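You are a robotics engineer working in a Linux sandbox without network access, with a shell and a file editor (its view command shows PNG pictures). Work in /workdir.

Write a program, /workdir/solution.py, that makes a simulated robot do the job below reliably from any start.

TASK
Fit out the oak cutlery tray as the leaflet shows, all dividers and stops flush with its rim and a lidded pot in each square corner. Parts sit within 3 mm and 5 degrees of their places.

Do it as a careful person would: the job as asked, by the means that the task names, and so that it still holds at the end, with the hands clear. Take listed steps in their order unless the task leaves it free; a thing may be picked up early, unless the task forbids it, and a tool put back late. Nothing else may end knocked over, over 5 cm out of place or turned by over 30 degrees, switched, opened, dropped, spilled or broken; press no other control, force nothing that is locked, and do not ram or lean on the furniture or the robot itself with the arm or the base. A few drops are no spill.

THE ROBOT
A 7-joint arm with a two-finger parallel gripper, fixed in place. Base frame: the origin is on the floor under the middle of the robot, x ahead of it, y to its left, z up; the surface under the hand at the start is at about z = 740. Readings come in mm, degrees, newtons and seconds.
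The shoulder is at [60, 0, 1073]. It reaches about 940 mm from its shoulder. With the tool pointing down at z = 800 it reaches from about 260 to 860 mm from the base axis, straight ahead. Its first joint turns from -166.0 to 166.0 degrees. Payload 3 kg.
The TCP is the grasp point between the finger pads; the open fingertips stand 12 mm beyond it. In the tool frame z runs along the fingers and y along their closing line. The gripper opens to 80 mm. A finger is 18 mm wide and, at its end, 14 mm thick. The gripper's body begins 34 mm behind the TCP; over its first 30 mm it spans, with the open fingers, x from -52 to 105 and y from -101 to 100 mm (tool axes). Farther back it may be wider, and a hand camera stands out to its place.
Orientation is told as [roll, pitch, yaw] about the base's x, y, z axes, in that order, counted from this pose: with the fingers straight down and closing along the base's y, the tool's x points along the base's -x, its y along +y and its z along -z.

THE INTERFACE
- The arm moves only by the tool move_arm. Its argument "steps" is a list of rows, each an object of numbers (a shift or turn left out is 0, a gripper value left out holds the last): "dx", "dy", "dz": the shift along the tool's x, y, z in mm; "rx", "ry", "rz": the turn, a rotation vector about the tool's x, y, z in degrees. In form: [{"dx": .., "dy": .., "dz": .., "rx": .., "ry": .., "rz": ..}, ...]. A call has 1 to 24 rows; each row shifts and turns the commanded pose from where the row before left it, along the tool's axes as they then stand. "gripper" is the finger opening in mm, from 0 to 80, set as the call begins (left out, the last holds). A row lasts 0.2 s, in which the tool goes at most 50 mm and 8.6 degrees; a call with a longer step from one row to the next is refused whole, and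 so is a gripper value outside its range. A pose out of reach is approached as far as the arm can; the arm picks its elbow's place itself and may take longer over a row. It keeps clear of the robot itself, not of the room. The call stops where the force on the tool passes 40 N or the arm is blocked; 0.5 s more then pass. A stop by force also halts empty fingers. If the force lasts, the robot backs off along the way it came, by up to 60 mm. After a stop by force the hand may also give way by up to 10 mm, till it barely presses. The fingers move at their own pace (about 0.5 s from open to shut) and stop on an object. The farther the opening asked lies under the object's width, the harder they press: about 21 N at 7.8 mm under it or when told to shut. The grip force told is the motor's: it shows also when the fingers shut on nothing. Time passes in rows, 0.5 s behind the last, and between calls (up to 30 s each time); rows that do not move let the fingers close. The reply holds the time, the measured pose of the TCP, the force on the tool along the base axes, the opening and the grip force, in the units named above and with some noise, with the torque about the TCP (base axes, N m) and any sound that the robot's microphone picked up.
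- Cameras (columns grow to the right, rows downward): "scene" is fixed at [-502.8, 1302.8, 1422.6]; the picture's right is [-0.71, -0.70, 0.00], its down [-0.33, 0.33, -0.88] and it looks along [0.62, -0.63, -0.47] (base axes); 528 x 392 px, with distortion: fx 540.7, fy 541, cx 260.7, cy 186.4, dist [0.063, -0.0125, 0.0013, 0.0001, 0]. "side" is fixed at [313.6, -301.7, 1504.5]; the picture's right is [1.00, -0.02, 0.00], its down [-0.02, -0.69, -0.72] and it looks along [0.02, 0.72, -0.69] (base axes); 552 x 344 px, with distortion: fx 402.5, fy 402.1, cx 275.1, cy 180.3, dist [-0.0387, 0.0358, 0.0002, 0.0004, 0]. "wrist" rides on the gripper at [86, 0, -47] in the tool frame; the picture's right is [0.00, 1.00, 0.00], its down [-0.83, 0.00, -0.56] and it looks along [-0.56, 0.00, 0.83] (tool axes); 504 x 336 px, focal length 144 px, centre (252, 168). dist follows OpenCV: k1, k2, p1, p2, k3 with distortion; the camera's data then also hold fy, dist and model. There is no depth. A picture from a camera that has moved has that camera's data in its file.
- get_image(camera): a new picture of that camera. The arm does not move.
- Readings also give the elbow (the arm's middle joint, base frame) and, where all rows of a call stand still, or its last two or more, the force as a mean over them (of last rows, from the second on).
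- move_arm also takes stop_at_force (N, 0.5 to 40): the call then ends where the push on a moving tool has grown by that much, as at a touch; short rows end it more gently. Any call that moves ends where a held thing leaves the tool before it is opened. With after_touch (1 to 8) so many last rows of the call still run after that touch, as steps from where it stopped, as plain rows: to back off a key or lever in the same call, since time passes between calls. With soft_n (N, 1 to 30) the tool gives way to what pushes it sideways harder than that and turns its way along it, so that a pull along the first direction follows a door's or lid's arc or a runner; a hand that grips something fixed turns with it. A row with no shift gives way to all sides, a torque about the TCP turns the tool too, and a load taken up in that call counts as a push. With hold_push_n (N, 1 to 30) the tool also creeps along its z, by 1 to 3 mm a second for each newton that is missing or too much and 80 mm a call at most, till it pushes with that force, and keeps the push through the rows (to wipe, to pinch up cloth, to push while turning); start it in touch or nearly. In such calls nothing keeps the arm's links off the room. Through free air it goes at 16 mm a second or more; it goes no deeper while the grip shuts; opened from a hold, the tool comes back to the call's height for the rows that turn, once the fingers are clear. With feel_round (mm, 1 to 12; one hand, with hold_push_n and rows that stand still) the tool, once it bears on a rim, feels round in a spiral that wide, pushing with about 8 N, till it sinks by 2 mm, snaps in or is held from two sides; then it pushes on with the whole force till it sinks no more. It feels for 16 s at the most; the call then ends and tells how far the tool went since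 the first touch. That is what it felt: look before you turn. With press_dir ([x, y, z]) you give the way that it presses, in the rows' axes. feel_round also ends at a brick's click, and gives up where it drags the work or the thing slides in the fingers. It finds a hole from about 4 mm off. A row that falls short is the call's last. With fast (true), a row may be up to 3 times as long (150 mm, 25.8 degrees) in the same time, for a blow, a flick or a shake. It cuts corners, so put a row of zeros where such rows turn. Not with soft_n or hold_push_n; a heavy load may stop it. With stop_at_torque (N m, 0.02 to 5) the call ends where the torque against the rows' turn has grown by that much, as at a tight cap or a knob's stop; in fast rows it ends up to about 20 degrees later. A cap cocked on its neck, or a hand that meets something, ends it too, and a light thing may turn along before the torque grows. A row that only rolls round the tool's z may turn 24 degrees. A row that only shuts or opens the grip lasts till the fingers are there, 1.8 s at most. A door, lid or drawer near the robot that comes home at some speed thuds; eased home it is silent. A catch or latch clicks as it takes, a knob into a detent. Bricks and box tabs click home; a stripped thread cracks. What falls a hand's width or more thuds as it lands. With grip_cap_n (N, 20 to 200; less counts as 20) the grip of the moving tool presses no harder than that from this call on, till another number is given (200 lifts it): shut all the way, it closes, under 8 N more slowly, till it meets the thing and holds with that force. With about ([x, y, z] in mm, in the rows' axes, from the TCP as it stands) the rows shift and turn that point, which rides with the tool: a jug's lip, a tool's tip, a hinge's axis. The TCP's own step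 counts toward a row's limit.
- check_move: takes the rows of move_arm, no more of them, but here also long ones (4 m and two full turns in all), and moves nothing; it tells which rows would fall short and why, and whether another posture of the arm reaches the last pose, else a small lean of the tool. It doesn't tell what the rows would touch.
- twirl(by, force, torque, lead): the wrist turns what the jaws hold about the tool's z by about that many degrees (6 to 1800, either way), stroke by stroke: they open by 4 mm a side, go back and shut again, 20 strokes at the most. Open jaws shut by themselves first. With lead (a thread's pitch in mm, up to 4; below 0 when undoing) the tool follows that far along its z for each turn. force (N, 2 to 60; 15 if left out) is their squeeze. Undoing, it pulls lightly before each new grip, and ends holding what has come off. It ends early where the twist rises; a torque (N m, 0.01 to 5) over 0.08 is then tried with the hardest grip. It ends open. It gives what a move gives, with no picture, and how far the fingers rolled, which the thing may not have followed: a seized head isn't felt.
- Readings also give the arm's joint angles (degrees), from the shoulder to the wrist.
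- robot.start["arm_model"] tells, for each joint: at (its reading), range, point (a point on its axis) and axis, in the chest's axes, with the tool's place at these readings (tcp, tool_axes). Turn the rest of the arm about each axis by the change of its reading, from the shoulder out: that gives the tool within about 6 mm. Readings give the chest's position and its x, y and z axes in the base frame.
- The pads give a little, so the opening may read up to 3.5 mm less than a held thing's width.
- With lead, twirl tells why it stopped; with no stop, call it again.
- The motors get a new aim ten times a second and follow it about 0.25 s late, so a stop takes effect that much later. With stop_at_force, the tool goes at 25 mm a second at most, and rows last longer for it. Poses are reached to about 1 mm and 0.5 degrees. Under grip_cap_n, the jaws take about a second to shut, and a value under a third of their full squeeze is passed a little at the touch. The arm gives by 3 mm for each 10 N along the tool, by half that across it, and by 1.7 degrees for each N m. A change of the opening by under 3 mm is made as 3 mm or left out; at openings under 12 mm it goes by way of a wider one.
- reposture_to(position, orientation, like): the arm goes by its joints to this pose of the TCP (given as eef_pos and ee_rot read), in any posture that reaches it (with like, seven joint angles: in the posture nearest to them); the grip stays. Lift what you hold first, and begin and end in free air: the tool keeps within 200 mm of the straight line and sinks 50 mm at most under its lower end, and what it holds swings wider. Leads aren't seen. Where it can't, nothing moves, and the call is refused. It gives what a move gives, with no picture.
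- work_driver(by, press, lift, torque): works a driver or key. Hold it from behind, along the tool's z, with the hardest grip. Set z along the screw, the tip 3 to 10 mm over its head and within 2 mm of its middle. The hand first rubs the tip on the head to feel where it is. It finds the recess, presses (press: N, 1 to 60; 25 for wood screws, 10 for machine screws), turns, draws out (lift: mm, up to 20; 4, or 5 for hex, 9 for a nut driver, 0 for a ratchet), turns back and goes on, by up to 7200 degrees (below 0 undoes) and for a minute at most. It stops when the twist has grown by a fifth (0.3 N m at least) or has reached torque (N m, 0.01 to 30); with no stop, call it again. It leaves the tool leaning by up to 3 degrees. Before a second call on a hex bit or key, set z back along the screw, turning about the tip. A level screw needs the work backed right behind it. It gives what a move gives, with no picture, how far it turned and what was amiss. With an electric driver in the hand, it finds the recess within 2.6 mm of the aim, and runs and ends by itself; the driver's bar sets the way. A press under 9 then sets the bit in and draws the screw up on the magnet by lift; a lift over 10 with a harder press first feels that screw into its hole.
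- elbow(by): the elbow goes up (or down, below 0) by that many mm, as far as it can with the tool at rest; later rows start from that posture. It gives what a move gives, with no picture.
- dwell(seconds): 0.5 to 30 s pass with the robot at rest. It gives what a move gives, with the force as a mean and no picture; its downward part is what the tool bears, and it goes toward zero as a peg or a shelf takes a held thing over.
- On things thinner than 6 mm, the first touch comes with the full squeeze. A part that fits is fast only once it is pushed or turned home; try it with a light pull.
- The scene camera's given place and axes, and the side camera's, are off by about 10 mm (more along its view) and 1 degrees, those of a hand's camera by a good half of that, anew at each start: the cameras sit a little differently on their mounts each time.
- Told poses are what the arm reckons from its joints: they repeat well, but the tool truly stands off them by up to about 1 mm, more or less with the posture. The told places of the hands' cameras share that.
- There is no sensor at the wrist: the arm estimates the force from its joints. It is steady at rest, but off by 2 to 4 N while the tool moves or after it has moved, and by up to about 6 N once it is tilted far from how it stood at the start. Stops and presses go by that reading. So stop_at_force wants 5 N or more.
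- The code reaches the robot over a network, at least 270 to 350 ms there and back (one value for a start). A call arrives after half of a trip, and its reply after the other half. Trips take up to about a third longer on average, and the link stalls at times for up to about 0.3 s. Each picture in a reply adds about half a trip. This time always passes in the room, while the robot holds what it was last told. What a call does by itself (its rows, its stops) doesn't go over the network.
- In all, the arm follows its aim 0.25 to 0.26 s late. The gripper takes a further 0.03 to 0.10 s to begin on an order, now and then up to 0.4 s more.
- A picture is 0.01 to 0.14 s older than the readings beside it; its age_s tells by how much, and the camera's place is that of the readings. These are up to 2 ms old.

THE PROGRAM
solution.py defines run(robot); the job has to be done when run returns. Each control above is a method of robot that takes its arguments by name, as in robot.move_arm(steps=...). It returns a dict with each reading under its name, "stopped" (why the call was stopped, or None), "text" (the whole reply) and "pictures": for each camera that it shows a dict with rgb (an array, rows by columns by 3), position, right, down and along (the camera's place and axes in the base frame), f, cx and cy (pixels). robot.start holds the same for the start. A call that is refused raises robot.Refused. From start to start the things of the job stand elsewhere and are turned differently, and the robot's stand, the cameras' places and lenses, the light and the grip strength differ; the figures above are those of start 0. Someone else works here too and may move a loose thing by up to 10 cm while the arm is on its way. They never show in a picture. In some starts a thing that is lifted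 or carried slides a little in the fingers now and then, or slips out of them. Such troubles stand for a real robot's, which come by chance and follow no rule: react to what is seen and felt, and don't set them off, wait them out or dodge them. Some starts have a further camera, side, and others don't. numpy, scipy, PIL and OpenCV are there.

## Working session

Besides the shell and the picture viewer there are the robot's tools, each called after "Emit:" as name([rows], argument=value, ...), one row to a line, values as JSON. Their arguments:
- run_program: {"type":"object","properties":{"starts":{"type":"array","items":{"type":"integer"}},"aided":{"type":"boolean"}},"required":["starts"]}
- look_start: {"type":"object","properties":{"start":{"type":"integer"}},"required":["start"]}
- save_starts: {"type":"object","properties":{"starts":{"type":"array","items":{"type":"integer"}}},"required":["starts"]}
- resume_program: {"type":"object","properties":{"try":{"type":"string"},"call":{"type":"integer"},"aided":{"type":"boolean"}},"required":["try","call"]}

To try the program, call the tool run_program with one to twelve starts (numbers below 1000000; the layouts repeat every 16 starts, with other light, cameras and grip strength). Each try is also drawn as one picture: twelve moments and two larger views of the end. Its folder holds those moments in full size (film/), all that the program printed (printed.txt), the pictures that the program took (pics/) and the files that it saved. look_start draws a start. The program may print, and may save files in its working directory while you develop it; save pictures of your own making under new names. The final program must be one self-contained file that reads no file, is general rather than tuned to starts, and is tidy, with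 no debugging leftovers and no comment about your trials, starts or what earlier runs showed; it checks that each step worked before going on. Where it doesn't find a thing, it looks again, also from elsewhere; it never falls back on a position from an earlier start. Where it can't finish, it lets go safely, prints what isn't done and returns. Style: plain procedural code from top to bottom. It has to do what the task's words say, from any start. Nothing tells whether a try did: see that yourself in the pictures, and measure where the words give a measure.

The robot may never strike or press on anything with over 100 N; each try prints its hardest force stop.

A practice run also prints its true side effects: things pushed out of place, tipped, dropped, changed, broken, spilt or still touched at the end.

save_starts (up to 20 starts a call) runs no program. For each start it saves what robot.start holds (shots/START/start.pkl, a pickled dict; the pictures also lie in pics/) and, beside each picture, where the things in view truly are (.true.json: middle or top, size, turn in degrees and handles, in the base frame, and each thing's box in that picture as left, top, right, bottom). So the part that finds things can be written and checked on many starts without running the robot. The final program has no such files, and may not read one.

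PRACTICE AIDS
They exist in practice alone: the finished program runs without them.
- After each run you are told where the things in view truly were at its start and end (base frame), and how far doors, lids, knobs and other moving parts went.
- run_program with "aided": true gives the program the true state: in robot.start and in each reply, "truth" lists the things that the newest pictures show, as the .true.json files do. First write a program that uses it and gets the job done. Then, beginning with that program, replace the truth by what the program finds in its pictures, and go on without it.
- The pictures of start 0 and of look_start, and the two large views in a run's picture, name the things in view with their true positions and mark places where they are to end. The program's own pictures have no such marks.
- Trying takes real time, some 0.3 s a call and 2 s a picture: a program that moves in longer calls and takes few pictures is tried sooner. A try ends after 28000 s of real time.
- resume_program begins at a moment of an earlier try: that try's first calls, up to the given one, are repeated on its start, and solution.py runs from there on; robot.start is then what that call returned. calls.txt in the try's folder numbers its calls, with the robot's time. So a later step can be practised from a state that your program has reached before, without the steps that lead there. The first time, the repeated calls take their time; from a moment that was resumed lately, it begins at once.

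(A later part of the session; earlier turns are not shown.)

Emit:
run_program(starts=[0,1,5,7,2,4], aided=true)

```text
start 0: the program ran to its end; ended at 1043 s after 598 calls; force stops 0; side effects: none; picture: runs/013_start0/film.png
truly, at the start (base frame, mm): cross divider middle [457.0, 351.0, 766.0], turned 45.0 degrees; housed divider middle [52.0, 714.0, 766.0], turned -45.0 degrees; plain divider middle [118.0, 648.0, 766.0], turned -45.0 degrees; plain divider middle [19.0, 747.0, 766.0], turned -45.0 degrees; housed divider middle [85.0, 681.0, 766.0], turned -45.0 degrees; lane stop middle [403.0, 191.0, 766.0], turned -45.0 degrees; walnut pot middle [566.0, 276.0, 768.0], turned 7.0 degrees; pot lid middle [481.0, 216.0, 753.0], turned -37.0 degrees; lane stop middle [470.0, 124.0, 766.0], turned -45.0 degrees; walnut pot middle [677.0, 246.0, 768.0], turned 94.0 degrees; pot lid middle [579.0, 114.0, 753.0], turned 126.0 degrees; oak cutlery tray middle [286.0, 499.0, 765.0], turned -45.0 degrees
truly, at the end (base frame, mm): cross divider middle [334.0, 547.0, 768.0], turned 135.0 degrees; housed divider middle [216.0, 568.0, 768.0], turned -45.0 degrees; plain divider middle [263.0, 521.0, 768.0], turned -45.0 degrees; plain divider middle [309.0, 475.0, 768.0], turned -45.0 degrees; housed divider middle [355.0, 429.0, 768.0], turned -45.0 degrees; lane stop middle [167.0, 567.0, 768.0], turned -45.0 degrees; walnut pot middle [264.0, 663.0, 774.0], turned 45.0 degrees; pot lid middle [264.0, 662.0, 808.0], turned 45.0 degrees; lane stop middle [354.0, 380.0, 768.0], turned -45.0 degrees; walnut pot middle [450.0, 476.0, 774.0], turned 44.0 degrees; pot lid middle [449.0, 476.0, 808.0], turned 134.0 degrees; oak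 cutlery tray middle [286.0, 498.0, 765.0], turned -45.0 degrees; leaflet middle [500.0, 763.0, 873.0], turned -62.0 degrees
left: it slipped out of the fingers
lid: it is no longer where it was

start 1: the program ran to its end; ended at 1737 s after 932 calls; force stops 0; side effects: none; picture: runs/013_start1/film.png
truly, at the start (base frame, mm): cross divider middle [671.0, -175.0, 766.0], turned 0.0 degrees; housed divider middle [642.0, 368.0, 766.0], turned -90.0 degrees; plain divider middle [642.0, 275.0, 766.0], turned -90.0 degrees; plain divider middle [642.0, 415.0, 766.0], turned -90.0 degrees; housed divider middle [642.0, 322.0, 766.0], turned -90.0 degrees; lane stop middle [520.0, -250.0, 766.0], turned -90.0 degrees; walnut pot middle [810.0, -367.0, 768.0], turned -56.0 degrees; pot lid middle [545.0, -440.0, 753.0], turned -35.0 degrees; lane stop middle [520.0, -345.0, 766.0], turned -90.0 degrees; walnut pot middle [704.0, -287.0, 768.0], turned -40.0 degrees; pot lid middle [715.0, -390.0, 753.0], turned 140.0 degrees
truly, at the end (base frame, mm): cross divider middle [725.0, 51.0, 768.0], turned 90.0 degrees; housed divider middle [656.0, 149.0, 768.0], turned -90.0 degrees; plain divider middle [657.0, 83.0, 768.0], turned -90.0 degrees; plain divider middle [657.0, 18.0, 768.0], turned -90.0 degrees; housed divider middle [657.0, -48.0, 768.0], turned -90.0 degrees; lane stop middle [621.0, 183.0, 768.0], turned -90.0 degrees; walnut pot middle [810.0, -367.0, 768.0], turned -56.0 degrees; pot lid middle [545.0, -440.0, 753.0], turned -35.0 degrees; lane stop middle [622.0, -82.0, 768.0], turned 91.0 degrees; walnut pot middle [757.0, 183.0, 774.0], turned 101.0 degrees; pot lid middle [715.0, -390.0, 753.0], turned 140.0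 degrees; oak cutlery tray middle [657.0, 51.0, 765.0], turned -90.0 degrees
right: it does not go in
stop: it slipped out of the fingers
stop: it is no longer where it was
stop: it slipped out of the fingers
pot: it slipped out of the fingers
pot: the fingers did not get hold of it
pot: it is nowhere to be seen
pot: it is nowhere to be seen
pot: it is nowhere to be seen

start 5: the program ran to its end; ended at 1297 s after 749 calls; force stops 0; side effects: none; picture: runs/013_start5/film.png
truly, at the start (base frame, mm): cross divider middle [457.0, 421.0, 766.0], turned 45.0 degrees; housed divider middle [52.0, 785.0, 766.0], turned -45.0 degrees; plain divider middle [118.0, 719.0, 766.0], turned -45.0 degrees; plain divider middle [19.0, 818.0, 766.0], turned -45.0 degrees; housed divider middle [85.0, 752.0, 766.0], turned -45.0 degrees; lane stop middle [403.0, 262.0, 766.0], turned -45.0 degrees; walnut pot middle [552.0, 351.0, 768.0], turned 88.0 degrees; pot lid middle [508.0, 242.0, 753.0], turned -69.0 degrees; lane stop middle [470.0, 194.0, 766.0], turned -45.0 degrees; walnut pot middle [670.0, 383.0, 768.0], turned 175.0 degrees; pot lid middle [635.0, 191.0, 753.0], turned -34.0 degrees; oak cutlery tray middle [286.0, 569.0, 765.0], turned -45.0 degrees
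truly, at the end (base frame, mm): cross divider middle [335.0, 618.0, 768.0], turned 135.0 degrees; housed divider middle [216.0, 639.0, 768.0], turned -45.0 degrees; plain divider middle [263.0, 593.0, 768.0], turned -45.0 degrees; plain divider middle [310.0, 547.0, 768.0], turned -45.0 degrees; housed divider middle [356.0, 500.0, 768.0], turned -45.0 degrees; lane stop middle [167.0, 638.0, 768.0], turned -45.0 degrees; walnut pot middle [265.0, 734.0, 774.0], turned 135.0 degrees; pot lid middle [265.0, 734.0, 808.0], turned -46.0 degrees; lane stop middle [355.0, 451.0, 768.0], turned -45.0 degrees; walnut pot middle [451.0, 549.0, 774.0], turned 135.0 degrees; pot lid middle [451.0, 549.0, 808.0], turned 45.0 degrees; oak cutlery tray middle [286.0, 570.0, 765.0], turned -45.0 degrees; leaflet middle [519.0, 830.0, 873.0], turned -46.0 degrees
cross: it does not go in
left: it slipped out of the fingers
right: it slipped out of the fingers
stop: it slipped out of the fingers
lid: it slipped out of the fingers

start 7: the program ran to its end; ended at 945 s after 560 calls; force stops 0; side effects: none; picture: runs/013_start7/film.png
truly, at the start (base frame, mm): cross divider middle [457.0, 351.0, 766.0], turned 45.0 degrees; housed divider middle [52.0, 714.0, 766.0], turned -45.0 degrees; plain divider middle [118.0, 648.0, 766.0], turned -45.0 degrees; plain divider middle [19.0, 747.0, 766.0], turned -45.0 degrees; housed divider middle [85.0, 681.0, 766.0], turned -45.0 degrees; lane stop middle [403.0, 191.0, 766.0], turned -45.0 degrees; walnut pot middle [530.0, 339.0, 768.0], turned 5.0 degrees; pot lid middle [471.0, 229.0, 753.0], turned 159.0 degrees; lane stop middle [470.0, 124.0, 766.0], turned -45.0 degrees; walnut pot middle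 [639.0, 438.0, 768.0], turned 40.0 degrees; pot lid middle [623.0, 186.0, 753.0], turned -6.0 degrees; oak cutlery tray middle [286.0, 499.0, 765.0], turned -45.0 degrees
truly, at the end (base frame, mm): cross divider middle [335.0, 547.0, 768.0], turned 135.0 degrees; housed divider middle [217.0, 568.0, 768.0], turned -45.0 degrees; plain divider middle [263.0, 522.0, 768.0], turned -45.0 degrees; plain divider middle [309.0, 475.0, 768.0], turned -45.0 degrees; housed divider middle [356.0, 429.0, 768.0], turned -45.0 degrees; lane stop middle [168.0, 567.0, 768.0], turned -46.0 degrees; walnut pot middle [265.0, 662.0, 774.0], turned 44.0 degrees; pot lid middle [265.0, 662.0, 808.0], turned -136.0 degrees; lane stop middle [355.0, 380.0, 768.0], turned -46.0 degrees; walnut pot middle [452.0, 477.0, 774.0], turned -45.0 degrees; pot lid middle [451.0, 477.0, 808.0], turned 45.0 degrees; oak cutlery tray middle [286.0, 499.0, 765.0], turned -45.0 degrees; leaflet middle [533.0, 729.0, 873.0], turned -57.0 degrees
lid: it slipped out of the fingers

start 2: the program ran to its end; ended at 1594 s after 859 calls; force stops 0; side effects: none; picture: runs/013_start2/film.png
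truly, at the start (base frame, mm): cross divider middle [528.0, 421.0, 766.0], turned 45.0 degrees; housed divider middle [123.0, 785.0, 766.0], turned -45.0 degrees; plain divider middle [189.0, 719.0, 766.0], turned -45.0 degrees; plain divider middle [90.0, 818.0, 766.0], turned -45.0 degrees; housed divider middle [156.0, 752.0, 766.0], turned -45.0 degrees; lane stop middle [474.0, 262.0, 766.0], turned -45.0 degrees; walnut pot middle [657.0, 130.0, 768.0], turned -21.0 degrees; pot lid middle [731.0, 463.0, 753.0], turned -168.0 degrees; lane stop middle [541.0, 194.0, 766.0], turned -45.0 degrees; walnut pot middle [553.0, 324.0, 768.0], turned 101.0 degrees; pot lid middle [611.0, 399.0, 753.0], turned 107.0 degrees; oak cutlery tray middle [357.0, 569.0, 765.0], turned -45.0 degrees
truly, at the end (base frame, mm): cross divider middle [405.0, 617.0, 768.0], turned 135.0 degrees; housed divider middle [287.0, 639.0, 768.0], turned -45.0 degrees; plain divider middle [334.0, 592.0, 768.0], turned -45.0 degrees; plain divider middle [380.0, 546.0, 768.0], turned -45.0 degrees; housed divider middle [426.0, 499.0, 768.0], turned -45.0 degrees; lane stop middle [239.0, 638.0, 768.0], turned -45.0 degrees; walnut pot middle [521.0, 547.0, 774.0], turned -45.0 degrees; pot lid middle [731.0, 463.0, 753.0], turned -168.0 degrees; lane stop middle [426.0, 450.0, 768.0], turned -45.0 degrees; walnut pot middle [335.0, 732.0, 774.0], turned -45.0 degrees; pot lid middle [611.0, 399.0, 753.0], turned 107.0 degrees
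cross: it slipped out of the fingers
left: it slipped out of the fingers
pot: it is no longer where it was
pot: it is no longer where it was
pot: it is no longer where it was
pot: it is no longer where it was
pot: it is no longer where it was
pot: it is no longer where it was
pot: it is no longer where it was
pot: it is no longer where it was
pot: it is no longer where it was

start 4: the program ran to its end; ended at 1933 s after 896 calls; force stops 0; side effects: none; picture: runs/013_start4/film.png
truly, at the start (base frame, mm): cross divider middle [421.0, -598.0, 766.0], turned -45.0 degrees; housed divider middle [785.0, -194.0, 766.0], turned -135.0 degrees; plain divider middle [719.0, -260.0, 766.0], turned -135.0 degrees; plain divider middle [818.0, -161.0, 766.0], turned -135.0 degrees; housed divider middle [752.0, -226.0, 766.0], turned -135.0 degrees; lane stop middle [262.0, -544.0, 766.0], turned -135.0 degrees; walnut pot middle [469.0, -758.0, 768.0], turned 45.0 degrees; pot lid middle [258.0, -772.0, 753.0], turned -134.0 degrees; lane stop middle [194.0, -612.0, 766.0], turned -135.0 degrees; walnut pot middle [379.0, -703.0, 768.0], turned 158.0 degrees; pot lid middle [231.0, -661.0, 753.0], turned -121.0 degrees
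truly, at the end (base frame, mm): cross divider middle [617.0, -475.0, 768.0], turned 45.0 degrees; housed divider middle [639.0, -358.0, 768.0], turned -135.0 degrees; plain divider middle [593.0, -404.0, 768.0], turned -135.0 degrees; plain divider middle [546.0, -450.0, 768.0], turned -135.0 degrees; housed divider middle [500.0, -496.0, 768.0], turned -135.0 degrees; lane stop middle [638.0, -308.0, 768.0], turned -135.0 degrees; walnut pot middle [547.0, -591.0, 774.0], turned 45.0 degrees; pot lid middle [258.0, -772.0, 753.0], turned -134.0 degrees; lane stop middle [451.0, -496.0, 768.0], turned 45.0 degrees; walnut pot middle [733.0, -406.0, 774.0], turned 135.0 degrees; pot lid middle [733.0, -406.0, 808.0], turned -46.0 degrees
lid: it is nowhere to be seen
lid: it is nowhere to be seen
lid: it is nowhere to be seen
lid: it is nowhere to be seen
lid: it is nowhere to be seen
lid: it is nowhere to be seen
lid: it is nowhere to be seen
lid: it is nowhere to be seen
lid: it is nowhere to be seen
```

```bash
cd /workdir/runs; for s in 0 1; do echo == $s; grep -E "SETBACK|again|found|locate|variants|detour|set down|SOUND|stopped|ALL DONE" 013_start$s/dev.txt | cut -c1-220; done
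```

```text
== 0
0s c0 stopped:  [0.00 0.00 0.00] [57.20 472.90 1003.10]
367s c206 stopped: stopped in row 3: the held thing left the tool; the commande [0.60 -1.60 0.20] [10.70 673.30 826.40]
367s c206 SETBACK left it slipped out of the fingers
391s c219 again left 48 [51.51 714.41 794.26 0.09 0.31 45.10]
391s c219    locate [0.10 0.10 0.10 0.08] [-1.43 0.32 -49.98 0.45 -0.10 -0.29]
391s c219    variants [[0.27 1.00] [-0.27 -1.00] [-0.00 -1.00] [0.00 1.00]]
391s c219 found 0.10 [49.45 712.81 744.07 0.09 0.09 45.09] lean 0.13 [housed divider [0.51 0.21 -0.07] -45.00 0]
856s c504 SETBACK lid it is no longer where it was
883s c517 again lid 106 [484.76 220.08 740.59 -0.01 0.06 -34.97]
883s c517    locate [0.09 0.09 0.09 0.08] [63.63 59.51 -0.91 -2.61 4.49 -1.92]
883s c517    variants [[0.97 1.00] [0.30 -1.00]]
920s c530    locate [0.08 0.08 0.08 0.07] [-0.33 0.02 17.81 -178.99 -1.87 -4.27]
920s c530    variants [[0.30 -1.00] [1.00 1.00]]
920s c530 found 0.08 [572.34 231.86 740.70 0.25 -0.27 -35.79] lean 0.37 [pot lid [0.74 0.18 -0.94] -37.00 0]
1042s c598 ALL DONE
== 1
0s c0 stopped:  [0.00 0.00 0.00] [262.80 -311.50 989.30]
504s c309 stopped: stopped in row 12: the force on the tool changed by as much  [-0.10 3.40 -0.30] [591.30 -49.00 778.20]
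562s c353 stopped: stopped in row 11: the force on the tool changed by as much  [1.00 0.00 0.30] [592.40 -48.60 788.50]
622s c398 SETBACK right it does not go in
640s c410 set down [-0.70 0.12 0.72 -0.01 -0.02 -0.12] [0.80 1.80 0.50]
684s c433 tray again [[0.53 [655.92 50.53 739.31 -0.15 0.20 -89.81]] [0.53 [655.92 50.53 739.31 -0.15 0.20 -89.82]]]
849s c531 stopped: stopped in row 3: the held thing left the tool; the commande [0.20 0.40 -0.30] [520.90 -345.10 826.80]
849s c531 SETBACK stop it slipped out of the fingers
872s c544 again stop 112 [520.78 -344.75 793.59 -0.19 0.13 -89.90]
872s c544    locate [0.13 0.13 0.13 0.12] [10.01 1.81 -51.91 3.83 7.98 -0.45]
872s c544    variants [[0.99 0.99] [-0.99 -0.99] [-0.99 -0.99] [0.99 0.99]]
872s c544 found 0.13 [521.45 -355.05 743.16 4.80 -8.24 89.90] lean 8.58 [lane stop [-0.61 -0.78 1.08] -90.00 8]
890s c548 SETBACK stop it is no longer where it was
914s c561 again stop 117 [521.40 -355.68 743.37 4.96 -8.17 91.82]
914s c561    locate [0.15 0.15 0.15 0.14] [0.51 -0.81 -1.29 -0.97 0.01 -1.51]
914s c561    variants [[0.99 0.99] [-0.99 -0.99] [-0.99 -0.99] [0.99 0.99]]
914s c561 found 0.15 [521.66 -355.03 743.13 4.69 -8.65 89.91] lean 8.86 [lane stop [-0.70 -0.72 1.14] -90.00 8]
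938s c569 stopped: stopped in row 3: the held thing left the tool; the commande [0.30 1.10 -0.60] [520.60 -358.90 826.10]
938s c569 SETBACK stop it slipped out of the fingers
962s c582 again stop 122 [521.87 -354.88 794.04 4.89 -8.52 90.83]
962s c582    locate [0.14 0.14 0.13 0.13] [-9.48 0.98 -51.76 -1.53 1.09 -2.17]
962s c582    variants [[0.99 0.99] [-0.99 -0.99] [-0.99 -0.99] [0.99 0.99]]
962s c582 found 0.14 [522.50 -356.83 742.85 3.11 -8.86 88.75] lean 8.48 [lane stop [-1.07 -0.26 1.39] -91.00 7]
1059s c630 stopped: stopped in row 3: the held thing left the tool; the commande [1.30 1.10 -1.10] [704.10 -287.70 841.70]
1059s c630 SETBACK pot it slipped out of the fingers
1083s c643 again pot 135 [704.14 -287.85 789.73 0.01 0.34 -39.70]
1083s c643    locate [0.16 0.16 0.16 0.15] [55.58 -34.15 -22.84 -90.02 3.37 -5.98]
1083s c643    variants [[43.78 -0.01] [42.55 0.02] [18.27 1.00] [39.07 -1.00] [43.51 0.00] [37.29 0.01]]
1083s c643 found 0.16 [724.72 -348.59 767.52 -85.70 35.52 -36.10] lean 89.28 [walnut pot [0.23 0.04 0.83] -44.00 90]
1083s c643    detour 2 10 55.93 [0.00 -30.12 -2.12 -35.18 35.18 84.92] 56.00 [577.93 -269.39 768.00 -77.41 54.74 -54.74] 44.28 72.08 45.00 47.10
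1118s c661 set down [-0.46 -1.03 0.51 0.02 0.02 0.19] [0.50 2.40 0.50]
1121s c663    detour 20 10 19.01 [0.00 -24.54 42.17 -90.73 90.73 52.38] 56.00 [552.78 502.93 747.25 -14.92 1.85 -14.04] 29.98 43.98 45.00 30.83
1156s c682 set down [-0.82 -0.28 1.05 -0.03 0.09 -0.15] [-0.40 0.80 0.10]
1186s c697 again pot 147 [551.98 503.12 748.34 -14.94 1.92 -14.20]
1186s c697    locate [0.15 0.15 0.15 0.14] [-22.79 -3.19 19.88 85.98 59.83 77.25]
1186s c697    variants [[55.84 -0.02] [49.35 0.04] [47.55 -1.00] [27.93 1.00] [49.95 0.00] [49.53 0.01]]
1186s c697 found 0.15 [530.56 509.89 767.74 77.56 56.72 55.38] lean 88.94 [walnut pot [0.80 -0.30 0.78] 73.00 90]
1186s c697    detour 36 10 17.16 [0.00 24.14 34.47 80.18 -80.18 61.52] 56.00 [608.07 -323.86 747.25 14.63 -4.09 -31.05] 16.06 117.39 60.00 88.05
1228s c717 set down [-1.70 -0.28 0.28 0.17 -0.04 0.18] [0.40 2.50 -2.50]
1259s c733 again pot 155 [606.44 -323.28 747.45 14.77 -4.19 -30.87]
1259s c733    locate [0.12 0.12 0.12 0.11] [-0.90 -5.82 -7.50 -16.42 -0.58 -0.29]
1259s c733    variants [[40.56 1.00] [53.36 -1.00] [57.64 0.02] [58.09 -0.00] [53.88 0.01] [56.01 0.01]]
1259s c733 found 0.12 [589.01 -348.03 766.75 -87.93 24.16 -24.51] lean 89.73 [walnut pot [0.56 0.03 1.38] -31.00 0]
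1259s c733    detour 92 10 11.46 [0.00 -14.17 52.54 -110.40 110.40 29.58] 56.00 [554.54 509.95 740.00 0.00 0.00 -14.12] 60.27 87.55 30.00 30.58
1276s c738 stopped: stopped in row 1: the arm was blocked; the commanded pose is [-0.30 4.60 -0.20] [617.70 -298.00 784.60]
1278s c740 SETBACK pot the fingers did not get hold of it
1306s c754 again pot 160 [589.25 -348.45 767.06 -87.84 24.10 -24.50]
1306s c754    locate [0.12 0.12 0.12 0.11] [-2.53 28.18 27.77 66.96 70.84 -67.45]
1306s c754    variants [[43.86 1.00] [54.69 -1.00] [57.85 0.02] [55.81 -0.00] [53.86 0.01] [56.49 0.01]]
1306s c754 found 0.12 [627.34 -338.29 766.44 51.47 -90.56 -92.33] lean 89.08 [walnut pot [0.63 -0.17 1.11] -31.00 0]
1306s c754    detour 39 10 16.41 [0.00 24.54 42.17 90.73 -90.73 52.38] 56.00 [554.54 509.95 740.00 0.00 0.00 75.88] 29.08 -0.31 60.00 118.26
1358s c775 set down [-0.55 0.77 1.19 -0.27 -0.14 0.08] [0.80 2.00 -0.60]
1446s c826 again pot 176 [757.04 182.13 756.30 7.98 -6.01 -0.38]
1446s c826    locate [0.04 0.03 0.02 -0.01] [-0.39 31.26 11.66 81.47 5.98 -4.93]
1446s c826    variants [[23.54 0.02] [19.74 -0.01] [16.74 -1.00] [-6.35 1.00] [22.26 0.03] [19.73 -0.00]]
1446s c826 found 0.04 [756.26 210.76 773.55 89.03 -0.03 0.93] lean 89.03 [walnut pot [0.46 0.23 -0.03] 101.00 90]
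1483s c839 again pot 180 [757.04 182.13 756.30 7.98 -6.01 -0.38]
1483s c839    locate [0.07 0.06 0.05 0.03] [748.37 218.29 -88.16 81.06 1.32 21.69]
1483s c839    variants [[-3.85 0.05] [-5.17 -0.08] [-2.40 -0.94] [-5.62 0.93] [-2.97 0.33] [-6.14 -0.33]]
1519s c852    locate [0.06 0.05 0.05 0.05] [-11.06 -26.56 -6.75 -27.54 -32.42 114.86]
1519s c852    variants [[-1.00 -0.96] [-1.01 0.96] [-1.00 -0.30] [-0.47 0.25] [-1.58 -0.03] [-1.22 0.04]]
1519s c852 found 0.06 [1507.23 389.48 770.65 52.06 -68.00 -87.22] lean 75.68 [walnut pot [-724.01 -213.43 -3.58] 101.00 90]
1519s c852 SETBACK pot it is nowhere to be seen
1555s c866 again pot 188 [757.04 182.13 756.30 7.98 -6.01 -0.38]
1555s c866    locate [0.03 0.03 0.02 -0.00] [-0.13 30.53 11.95 80.75 5.32 -5.23]
1555s c866    variants [[21.76 0.03] [19.61 -0.02] [15.53 -1.00] [-6.45 1.00] [17.61 0.02] [16.20 0.00]]
1555s c866 found 0.03 [756.50 210.36 773.11 88.13 -0.42 0.95] lean 88.13 [walnut pot [0.35 0.62 -0.02] 101.00 90]
1592s c879 again pot 192 [757.04 182.13 756.30 7.98 -6.01 -0.38]
1592s c879    locate [0.06 0.06 0.05 0.04] [766.52 221.57 -92.79 42.64 75.83 -75.93]
1592s c879    variants [[-2.63 0.05] [-2.37 -0.07] [-4.17 0.13] [-1.37 -0.15] [-2.03 -0.98] [-1.94 0.98]]
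1628s c892    locate [0.03 0.03 0.03 0.02] [-23.71 12.04 41.82 86.24 66.68 82.58]
1628s c892    variants [[-0.86 -0.96] [-0.34 0.97] [-0.62 0.21] [-0.24 -0.25] [-0.40 -0.09] [-0.08 0.06]]
1628s c892 found 0.03 [1545.52 417.43 769.19 64.56 74.12 -84.02] lean 86.78 [walnut pot [-786.10 -206.57 3.24] 101.00 90]
1628s c892 SETBACK pot it is nowhere to be seen
1664s c906 again pot 200 [757.04 182.13 756.30 7.98 -6.01 -0.38]
1664s c906    locate [0.04 0.03 0.03 -0.00] [29.71 1.58 14.05 -5.91 -82.66 6.52]
1664s c906    variants [[14.64 0.03] [16.56 0.01] [12.80 0.01] [17.38 -0.02] [-10.06 1.00] [11.69 -1.00]]
1664s c906 found 0.04 [755.55 153.84 774.81 -71.95 -68.43 -68.77] lean 88.75 [walnut pot [0.72 1.18 -0.20] 101.00 90]
1700s c919 again pot 204 [757.04 182.13 756.30 7.98 -6.01 -0.38]
1700s c919    locate [0.07 0.06 0.05 0.03] [-501.61 -42.79 102.62 -44.16 150.68 -20.95]
1700s c919    variants [[-1.71 -0.85] [-5.96 0.86] [-10.20 0.26] [-2.84 -0.26] [-6.61 -0.44] [-14.53 0.43]]
1737s c932    locate [0.05 0.05 0.04 0.02] [77.33 69.31 -56.77 47.00 -14.27 -77.25]
1737s c932    variants [[-41.55 -0.26] [-31.62 0.25] [-61.91 0.91] [-34.63 -0.91] [-40.39 0.35] [-35.10 -0.33]]
1737s c932 found 0.05 [189.03 152.12 782.51 46.47 -64.80 -60.13] lean 75.33 [walnut pot [595.05 30.90 -15.60] 101.00 90]
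1737s c932 SETBACK pot it is nowhere to be seen
```

```bash
cd /workdir/runs; for s in 5 7 2 4; do echo == $s; grep -E "SETBACK|found|detour|set down|SOUND|stopped|ALL DONE" 013_start$s/dev.txt | cut -c1-200 | head -24; done
```

```text
== 5
0s c0 stopped:  [0.00 0.00 0.00] [282.70 444.30 990.50]
317s c201 SETBACK cross it does not go in
338s c213 set down [-0.96 0.21 1.09 0.10 0.24 -0.29] [0.30 -1.30 4.50]
610s c371 stopped: stopped in row 4: the held thing left the tool; the commande [-0.70 -0.70 1.10] [17.50 721.10 847.30]
610s c371 SETBACK left it slipped out of the fingers
634s c384 found 0.07 [51.25 785.27 743.72 0.19 0.16 44.84] lean 0.24 [housed divider [0.67 -0.23 0.28] -45.00 0]
717s c427 stopped: stopped in row 3: the held thing left the tool; the commande [-0.50 -1.40 0.80] [35.00 703.80 827.10]
717s c427 SETBACK right it slipped out of the fingers
741s c440 found 0.13 [82.71 750.10 744.14 0.06 0.24 44.45] lean 0.24 [housed divider [0.20 -0.11 -0.14] -46.00 0]
826s c486 stopped: stopped in row 3: the held thing left the tool; the commande [-1.90 -0.60 1.80] [403.00 261.60 826.70]
826s c486 SETBACK stop it slipped out of the fingers
855s c500 found 0.17 [407.01 256.88 743.28 -0.49 -0.12 133.88] lean 0.39 [lane stop [0.14 0.09 0.72] -47.00 0]
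1177s c683 stopped: stopped in row 20: the held thing left the tool; the command [0.90 -2.00 2.60] [473.80 460.80 864.50]
1177s c683 SETBACK lid it slipped out of the fingers
1202s c696 found 0.12 [479.64 423.97 752.23 -14.58 -42.83 129.99] lean 35.70 [pot lid [0.44 -0.15 0.01] -44.00 34]
1202s c696    detour 176 10 1.53 [-0.47 -1.75 27.42 -134.84 -103.47 -17.75] 13.00 [476.88 335.85 740.00 0.00 0.00 173.86] 21.93 -11.47 15.00 29.90
1223s c702 stopped: stopped in row 1: the force on the tool changed by as much a [0.80 -0.40 1.80] [470.70 414.00 775.30]
1243s c715 set down [-0.84 0.49 -0.41 0.25 -0.02 0.15] [-0.40 -2.60 2.40]
1297s c749 ALL DONE
== 7
0s c0 stopped:  [0.00 0.00 0.00] [452.20 300.90 1087.60]
519s c303 stopped: stopped in row 4: the force on the tool changed by as much a [2.10 -1.20 0.10] [168.30 567.50 820.70]
608s c363 stopped: stopped in row 4: the force on the tool changed by as much a [-0.60 0.00 -0.40] [355.20 380.50 819.50]
860s c515 stopped: stopped in row 16: the held thing left the tool; the command [0.10 -1.00 -1.10] [502.20 377.70 865.00]
860s c515 SETBACK lid it slipped out of the fingers
887s c529 found 0.16 [539.07 335.70 740.66 0.45 1.49 -47.07] lean 1.51 [pot lid [-0.33 0.53 -0.91] 43.00 0]
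945s c560 ALL DONE
== 2
0s c0 stopped:  [0.00 0.00 0.00] [87.70 539.40 1094.50]
150s c77 stopped: stopped in row 18: the held thing left the tool; the command [0.60 -1.10 1.00] [478.40 505.40 848.30]
150s c77 SETBACK cross it slipped out of the fingers
176s c90 found 0.13 [487.95 487.83 790.19 0.08 -0.20 -98.58] lean 0.19 [cross divider [0.11 0.13 -0.19] 81.00 0]
270s c138 found 0.11 [405.04 617.36 746.35 -0.13 -0.00 -44.86] lean 0.13 [cross divider [-0.06 0.59 -0.35] 135.00 0]
490s c276 stopped: stopped in row 3: the held thing left the tool; the commande [0.40 -1.70 -1.00] [79.90 739.80 828.10]
490s c276 SETBACK left it slipped out of the fingers
514s c289 found 0.10 [124.91 785.12 745.28 0.22 0.18 44.47] lean 0.28 [housed divider [-1.00 -0.07 -1.28] -45.00 0]
746s c430 stopped: stopped in row 4: the force on the tool changed by as much a [-1.30 -1.50 2.20] [424.40 450.70 820.40]
767s c448 stopped: stopped in row 4: the force on the tool changed by as much a [0.10 -1.00 1.30] [424.90 450.80 820.40]
909s c538 found 0.08 [338.70 733.67 746.53 1.30 -1.82 43.45] lean 2.19 [walnut pot [-2.12 -0.77 -0.51] 134.00 0]
1014s c595 found 0.09 [338.41 733.98 746.34 -0.34 -3.18 133.82] lean 2.52 [walnut pot [-1.81 -0.90 -0.32] -135.00 0]
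1187s c694 found 0.06 [520.46 548.00 746.44 1.64 1.15 -43.82] lean 1.95 [walnut pot [0.33 -0.07 -0.42] -45.00 0]
1259s c720 found 0.09 [65.66 157.16 764.49 -0.08 123.60 130.86] lean 86.73 [walnut pot [455.36 361.88 7.92] -45.00 0]
1259s c720    detour 80 10 9.21 [0.00 14.17 52.54 110.40 110.40 -29.58] 56.00 [618.56 235.99 740.00 0.00 0.00 142.90] 56.73 1.57 30.00 30.68
1275s c724 SETBACK pot it is no longer where it was
1301s c737 found 0.10 [79.39 188.90 797.36 0.22 -179.82 1.82] lean 1.17 [walnut pot [441.69 358.67 4.63] -45.00 0]
1301s c737    detour 32 10 49.47 [0.00 24.54 13.83 46.72 46.72 -80.93] 56.00 [601.67 213.66 768.00 35.55 105.96 105.96] 61.16 5.31 30.00 30.68
1317s c741 SETBACK pot it is no longer where it was
1343s c754 found 0.09 [37.23 188.43 797.19 179.23 -0.66 -6.69] lean 4.32 [walnut pot [485.86 358.87 4.73] -45.00 0]
1343s c754    detour 24 10 49.31 [-24.54 0.00 13.83 0.00 60.00 0.00] 56.00 [601.67 213.66 768.00 -41.28 82.97 41.28] 55.73 75.24 30.00 30.68
1355s c757 SETBACK pot it is no longer where it was
1372s c771 found 0.22 [80.83 177.56 792.33 -1.03 -148.95 -100.65] lean 68.09 [walnut pot [440.09 343.46 -7.88] -45.00 0]
1372s c771    detour 50 10 14.86 [0.00 25.17 53.17 100.84 100.84 -41.77] 56.00 [614.19 230.21 747.25 6.27 18.68 141.87] 66.91 4.73 30.00 30.86
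== 4
0s c0 stopped:  [0.00 0.00 0.00] [471.90 -30.60 985.50]
655s c372 stopped: stopped in row 4: the force on the tool changed by as much a [0.70 -0.60 -0.30] [452.20 -495.40 819.50]
761s c438    detour 28 10 13.45 [0.00 -14.17 52.54 -110.40 110.40 29.58] 56.00 [838.44 -31.15 740.00 0.00 0.00 -62.29] 30.15 17.54 30.00 30.53
800s c458 set down [0.91 -0.36 1.22 -0.24 -0.02 0.08] [-0.20 0.80 4.60]
956s c548 found 0.03 [733.04 -404.86 814.72 -165.24 70.61 0.09] lean 0.31 [pot lid [-0.05 -1.21 6.53] -46.00 0]
1031s c574 found -0.10 [923.61 430.03 776.74 110.37 54.40 23.99] lean 58.60 [pot lid [-198.82 -828.25 38.16] -46.00 0]
1031s c574 SETBACK lid it is nowhere to be seen
1069s c588 found 0.04 [733.06 -404.98 814.67 -165.18 70.51 0.18] lean 0.42 [pot lid [-0.07 -1.12 6.58] -46.00 0]
1143s c614 found 0.02 [1270.47 -878.88 774.04 79.72 90.66 84.97] lean 76.49 [pot lid [-549.42 468.08 37.05] -46.00 0]
1143s c614 SETBACK lid it is nowhere to be seen
1181s c628 found 0.04 [733.11 -404.95 814.61 -165.70 70.00 0.05] lean 0.12 [pot lid [-0.11 -1.08 6.64] -46.00 0]
1255s c654 found -0.11 [937.75 442.73 780.51 116.70 46.90 29.77] lean 56.90 [pot lid [-212.98 -841.27 34.73] -46.00 0]
1255s c654 SETBACK lid it is nowhere to be seen
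1292s c668 found 0.04 [733.05 -404.89 814.39 -165.51 70.12 0.54] lean 0.43 [pot lid [0.01 -1.19 6.85] -46.00 0]
1367s c694 found -0.07 [932.83 450.50 769.77 131.27 -55.43 77.55] lean 59.59 [pot lid [-208.45 -849.00 44.94] -46.00 0]
1367s c694 SETBACK lid it is nowhere to be seen
1407s c709 found 0.04 [733.03 -404.93 814.55 165.32 -70.59 -0.35] lean 0.32 [pot lid [0.04 -1.04 6.70] -46.00 0]
1481s c735 found -0.08 [927.79 438.03 777.89 -50.46 125.56 -79.07] lean 64.51 [pot lid [-203.11 -835.44 35.81] -46.00 0]
1481s c735 SETBACK lid it is nowhere to be seen
1521s c750 found 0.04 [733.02 -405.11 814.28 -165.00 70.56 0.27] lean 0.57 [pot lid [-0.03 -1.02 6.97] -46.00 0]
1595s c776 found -0.10 [898.93 413.35 767.15 114.53 48.32 26.28] lean 57.72 [pot lid [-173.91 -811.49 47.93] -46.00 0]
1595s c776 SETBACK lid it is nowhere to be seen
1634s c790 found 0.04 [733.02 -404.93 814.41 -165.56 70.52 0.02] lean 0.05 [pot lid [-0.02 -1.08 6.84] -46.00 0]
1708s c816 found -0.16 [899.02 412.42 768.16 112.94 52.71 22.16] lean 56.82 [pot lid [-173.75 -810.47 47.09] -46.00 0]
```

```bash
cd /workdir/runs; grep -h -E "seated" 013_start*/dev.txt | cut -c1-120 | sort -k4,4 -s | awk '{$1="";print}' | column -c 200
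```

```text
bash: column: command not found
```

```bash
cd /workdir/runs; awk '/pre-grasp right/{f=1} f{print} /does not go in/{if(f)exit}' 013_start1/dev.txt | cut -c1-170; echo; awk '/pre-grasp cross/{f=1} f{print} /does not go in/{if(f)exit}' 013_start5/dev.txt | cut -c1-170 | head -40
```

```text
420s c247 pre-grasp right 55 0.53 [-0.54 0.06 -0.12 0.00 -0.04 -0.05]
425s c250 gripped 8.10 [0.04 -0.00 0.41 0.10 -0.00 0.27]
439s c260    tray 0.48 [-0.38 -0.02 -0.19 -0.06 0.01 0.05]
439s c260    fits [[0.52 [-0.44 0.84 -0.16]] [0.48 [-0.44 0.93 -0.19]]]
439s c260 hover right 58 0.52 [-0.44 -0.20 0.84 -0.16 -0.16 -0.10]
460s c275 settle 7 [0.42 0.29 0.64]
463s c278    fits [[0.50 [0.39 0.49 -0.83]] [0.47 [0.63 1.20 -1.14]]]
463s c278 down 59 0.50 [-1.70 1.30 0.90] 36.00 [34.27 34.25 41.55 41.53]
474s c288    tray 0.48 [0.20 0.14 -0.47 -0.10 0.06 -0.03]
474s c288    fits [[0.52 [0.43 1.35 -0.62]] [0.48 [0.47 1.50 -0.68]]]
474s c288 hover right 62 0.52 [0.43 -0.02 1.35 -0.05 -0.62 0.00]
497s c305 settle 8 [0.21 0.17 1.02]
500s c308    fits [[0.57 [0.13 0.56 -0.11]] [0.53 [0.26 0.88 -0.26]]]
500s c308 down 63 0.57 [-1.20 1.40 -1.10] 36.00 [36.61 36.58 36.22 36.20]
504s c309 stopped: stopped in row 12: the force on the tool changed by as much  [-0.10 3.40 -0.30] [591.30 -49.00 778.20]
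505s c311    fits [[0.62 [0.27 1.39 -0.70]] [0.56 [0.39 1.56 -0.81]]]
505s c311 down 64 0.62 [0.10 3.40 -0.50] 1.00 [1.88 1.86 6.19 6.17]
517s c321    tray 0.48 [-0.13 -0.04 -0.26 -0.07 0.05 0.05]
517s c321    fits [[0.54 [-0.47 -1.83 0.78]] [0.49 [-0.50 -2.03 0.84]]]
517s c321 hover right 67 0.54 [-0.47 -0.12 -1.83 -0.07 0.78 -0.04]
528s c328 settle 3 [0.17 0.17 0.55]
531s c331    fits [[0.55 [0.04 0.17 -0.06]] [0.52 [0.44 1.31 -0.57]]]
531s c331 down 68 0.55 [0.90 1.00 -2.30] 36.00 [36.29 36.32 37.54 37.57]
536s c334    fits [[0.61 [0.30 1.47 -0.52]] [0.57 [0.26 1.42 -0.49]]]
536s c334 down 69 0.61 [0.70 0.40 0.20] 1.00 [1.49 1.53 6.13 6.17]
547s c344    tray 0.46 [0.01 0.19 -0.25 -0.06 0.02 -0.04]
547s c344    fits [[0.52 [-0.47 -1.96 0.88]] [0.48 [-0.45 -1.92 0.85]]]
547s c344 hover right 72 0.52 [-0.47 -0.04 -1.96 -0.03 0.88 -0.01]
556s c349 settle 2 [0.10 0.06 0.02]
559s c352    fits [[0.51 [0.39 -0.31 -0.80]] [0.51 [1.06 2.04 -1.90]]]
559s c352 down 73 0.51 [-4.00 -0.20 1.00] 36.00 [33.60 33.59 39.70 39.69]
562s c353 stopped: stopped in row 11: the force on the tool changed by as much  [1.00 0.00 0.30] [592.40 -48.60 788.50]
564s c355    fits [[0.35 [0.31 -2.09 -0.53]] [0.49 [3.73 10.39 -7.41]]]
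564s c355 down 74 0.49 [-0.10 0.40 0.10] 1.00 [2.64 2.67 43.36 43.39]
575s c365    tray 0.43 [-0.29 1.60 0.20 0.10 -0.10 0.23]
575s c365    fits [[0.54 [0.97 1.44 -1.13]] [0.49 [0.97 1.39 -1.12]]]
575s c365 hover right 77 0.54 [0.97 -0.24 1.44 -0.25 -1.13 -0.01]
581s c368 settle 1 [0.12 0.24 0.96]
584s c371    fits [[0.55 [0.51 1.77 -0.75]] [0.51 [0.60 1.77 -0.81]]]
584s c371 down 78 0.55 [1.30 -3.50 -0.50] 36.00 [36.99 36.95 39.00 38.95]
589s c374    fits [[0.64 [0.35 0.75 -0.42]] [0.61 [-0.34 -1.23 0.46]]]
589s c374 down 79 0.64 [1.10 0.80 -0.10] 1.00 [1.59 1.55 6.99 6.95]
601s c384    tray 0.48 [-0.59 -0.49 -0.13 -0.01 0.02 -0.14]
601s c384    fits [[0.52 [-1.31 -3.12 1.81]] [0.49 [-1.30 -3.48 1.85]]]
601s c384 hover right 82 0.52 [-1.31 0.06 -3.12 0.04 1.81 0.02]
611s c391 settle 3 [0.10 0.19 0.95]
614s c394    fits [[0.55 [0.39 1.07 -0.50]] [0.51 [-0.77 -2.51 1.02]]]
614s c394 down 83 0.55 [0.40 2.30 -0.90] 36.00 [36.18 36.18 36.89 36.89]
619s c397    fits [[0.61 [0.43 1.13 -0.72]] [0.57 [0.69 1.72 -1.03]]]
619s c397 down 84 0.61 [-0.90 1.40 0.00] 1.00 [1.59 1.58 6.60 6.59]
622s c398 SETBACK right it does not go in

141s c72 pre-grasp cross 23 0.49 [-0.45 0.22 -0.18 -0.07 -0.15 0.07]
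146s c75 gripped 8.00 [0.09 0.35 -0.56 -0.10 0.06 0.04]
164s c86    tray 0.54 [0.34 0.12 0.24 -0.07 0.19 0.00]
164s c86    fits [[0.46 [-2.06 0.81 0.46]] [0.42 [-2.16 0.85 0.46]]]
164s c86 hover cross 26 0.46 [-2.06 -0.10 0.81 -0.57 0.46 -0.03]
169s c87 settle 0 [0.07 0.16 1.72]
172s c90    fits [[0.43 [0.39 0.07 -0.78]] [0.39 [0.55 -0.02 -0.80]]]
172s c90 down 27 0.43 [0.90 -3.50 4.60] 36.00 [34.25 34.22 42.85 42.82]
182s c100    tray 0.54 [-0.11 0.08 0.15 -0.01 0.17 -0.03]
182s c100    fits [[0.46 [0.35 -0.18 -0.13]] [0.42 [0.33 -0.18 -0.11]]]
182s c100 hover cross 30 0.46 [0.35 -0.05 -0.18 -0.10 -0.13 0.06]
200s c111 settle 5 [0.01 0.27 0.74]
203s c114    fits [[0.43 [0.38 0.15 -0.76]] [0.38 [0.54 0.12 -0.83]]]
203s c114 down 31 0.43 [1.50 -4.30 5.30] 36.00 [33.33 33.36 42.55 42.57]
214s c124    tray 0.53 [0.07 0.16 0.26 -0.06 0.19 0.03]
214s c124    fits [[0.47 [0.11 -0.06 -0.11]] [0.43 [0.12 -0.06 -0.12]]]
214s c124 hover cross 34 0.47 [0.11 -0.10 -0.06 -0.13 -0.11 0.04]
226s c131 settle 3 [0.18 0.26 0.65]
229s c134    fits [[0.41 [0.30 0.04 -0.66]] [0.37 [0.54 -0.04 -0.76]]]
229s c134 down 35 0.41 [1.50 -1.60 2.00] 36.00 [33.98 34.01 41.78 41.82]
241s c144    tray 0.53 [-0.18 0.09 0.28 -0.08 0.21 0.03]
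241s c144    fits [[0.44 [0.17 -0.04 -0.15]] [0.38 [0.27 -0.12 -0.15]]]
241s c144 hover cross 38 0.44 [0.17 -0.18 -0.04 -0.19 -0.15 0.01]
251s c149 settle 2 [0.13 0.15 0.48]
254s c152    fits [[0.44 [0.39 0.13 -0.79]] [0.41 [0.55 0.07 -0.87]]]
254s c152 down 39 0.44 [2.30 -2.60 2.40] 36.00 [33.66 33.72 42.73 42.78]
265s c162    tray 0.52 [0.02 -0.01 0.17 -0.08 0.15 0.01]
265s c162    fits [[0.43 [0.74 -0.32 -0.28]] [0.42 [0.60 -0.24 -0.25]]]
265s c162 hover cross 42 0.43 [0.74 -0.06 -0.32 -0.02 -0.28 0.04]
281s c173 settle 5 [0.24 0.15 0.38]
284s c176    fits [[0.44 [0.37 0.04 -0.88]] [0.39 [0.54 0.01 -0.97]]]
284s c176 down 43 0.44 [3.70 -2.30 4.30] 36.00 [33.68 33.68 41.09 41.09]
296s c186    tray 0.53 [-0.42 -0.16 0.46 -0.03 0.18 0.00]
296s c186    fits [[0.45 [-0.23 0.22 -0.07]] [0.41 [-0.14 0.12 -0.05]]]
296s c186 hover cross 46 0.45 [-0.23 -0.08 0.22 -0.12 -0.07 0.05]
312s c197 settle 5 [0.11 0.27 0.73]
315s c200    fits [[0.40 [0.38 0.08 -0.75]] [0.38 [0.48 0.05 -0.83]]]
315s c200 down 47 0.40 [1.60 -1.60 4.40] 36.00 [34.25 34.24 42.21 42.21]
317s c201 SETBACK cross it does not go in
```

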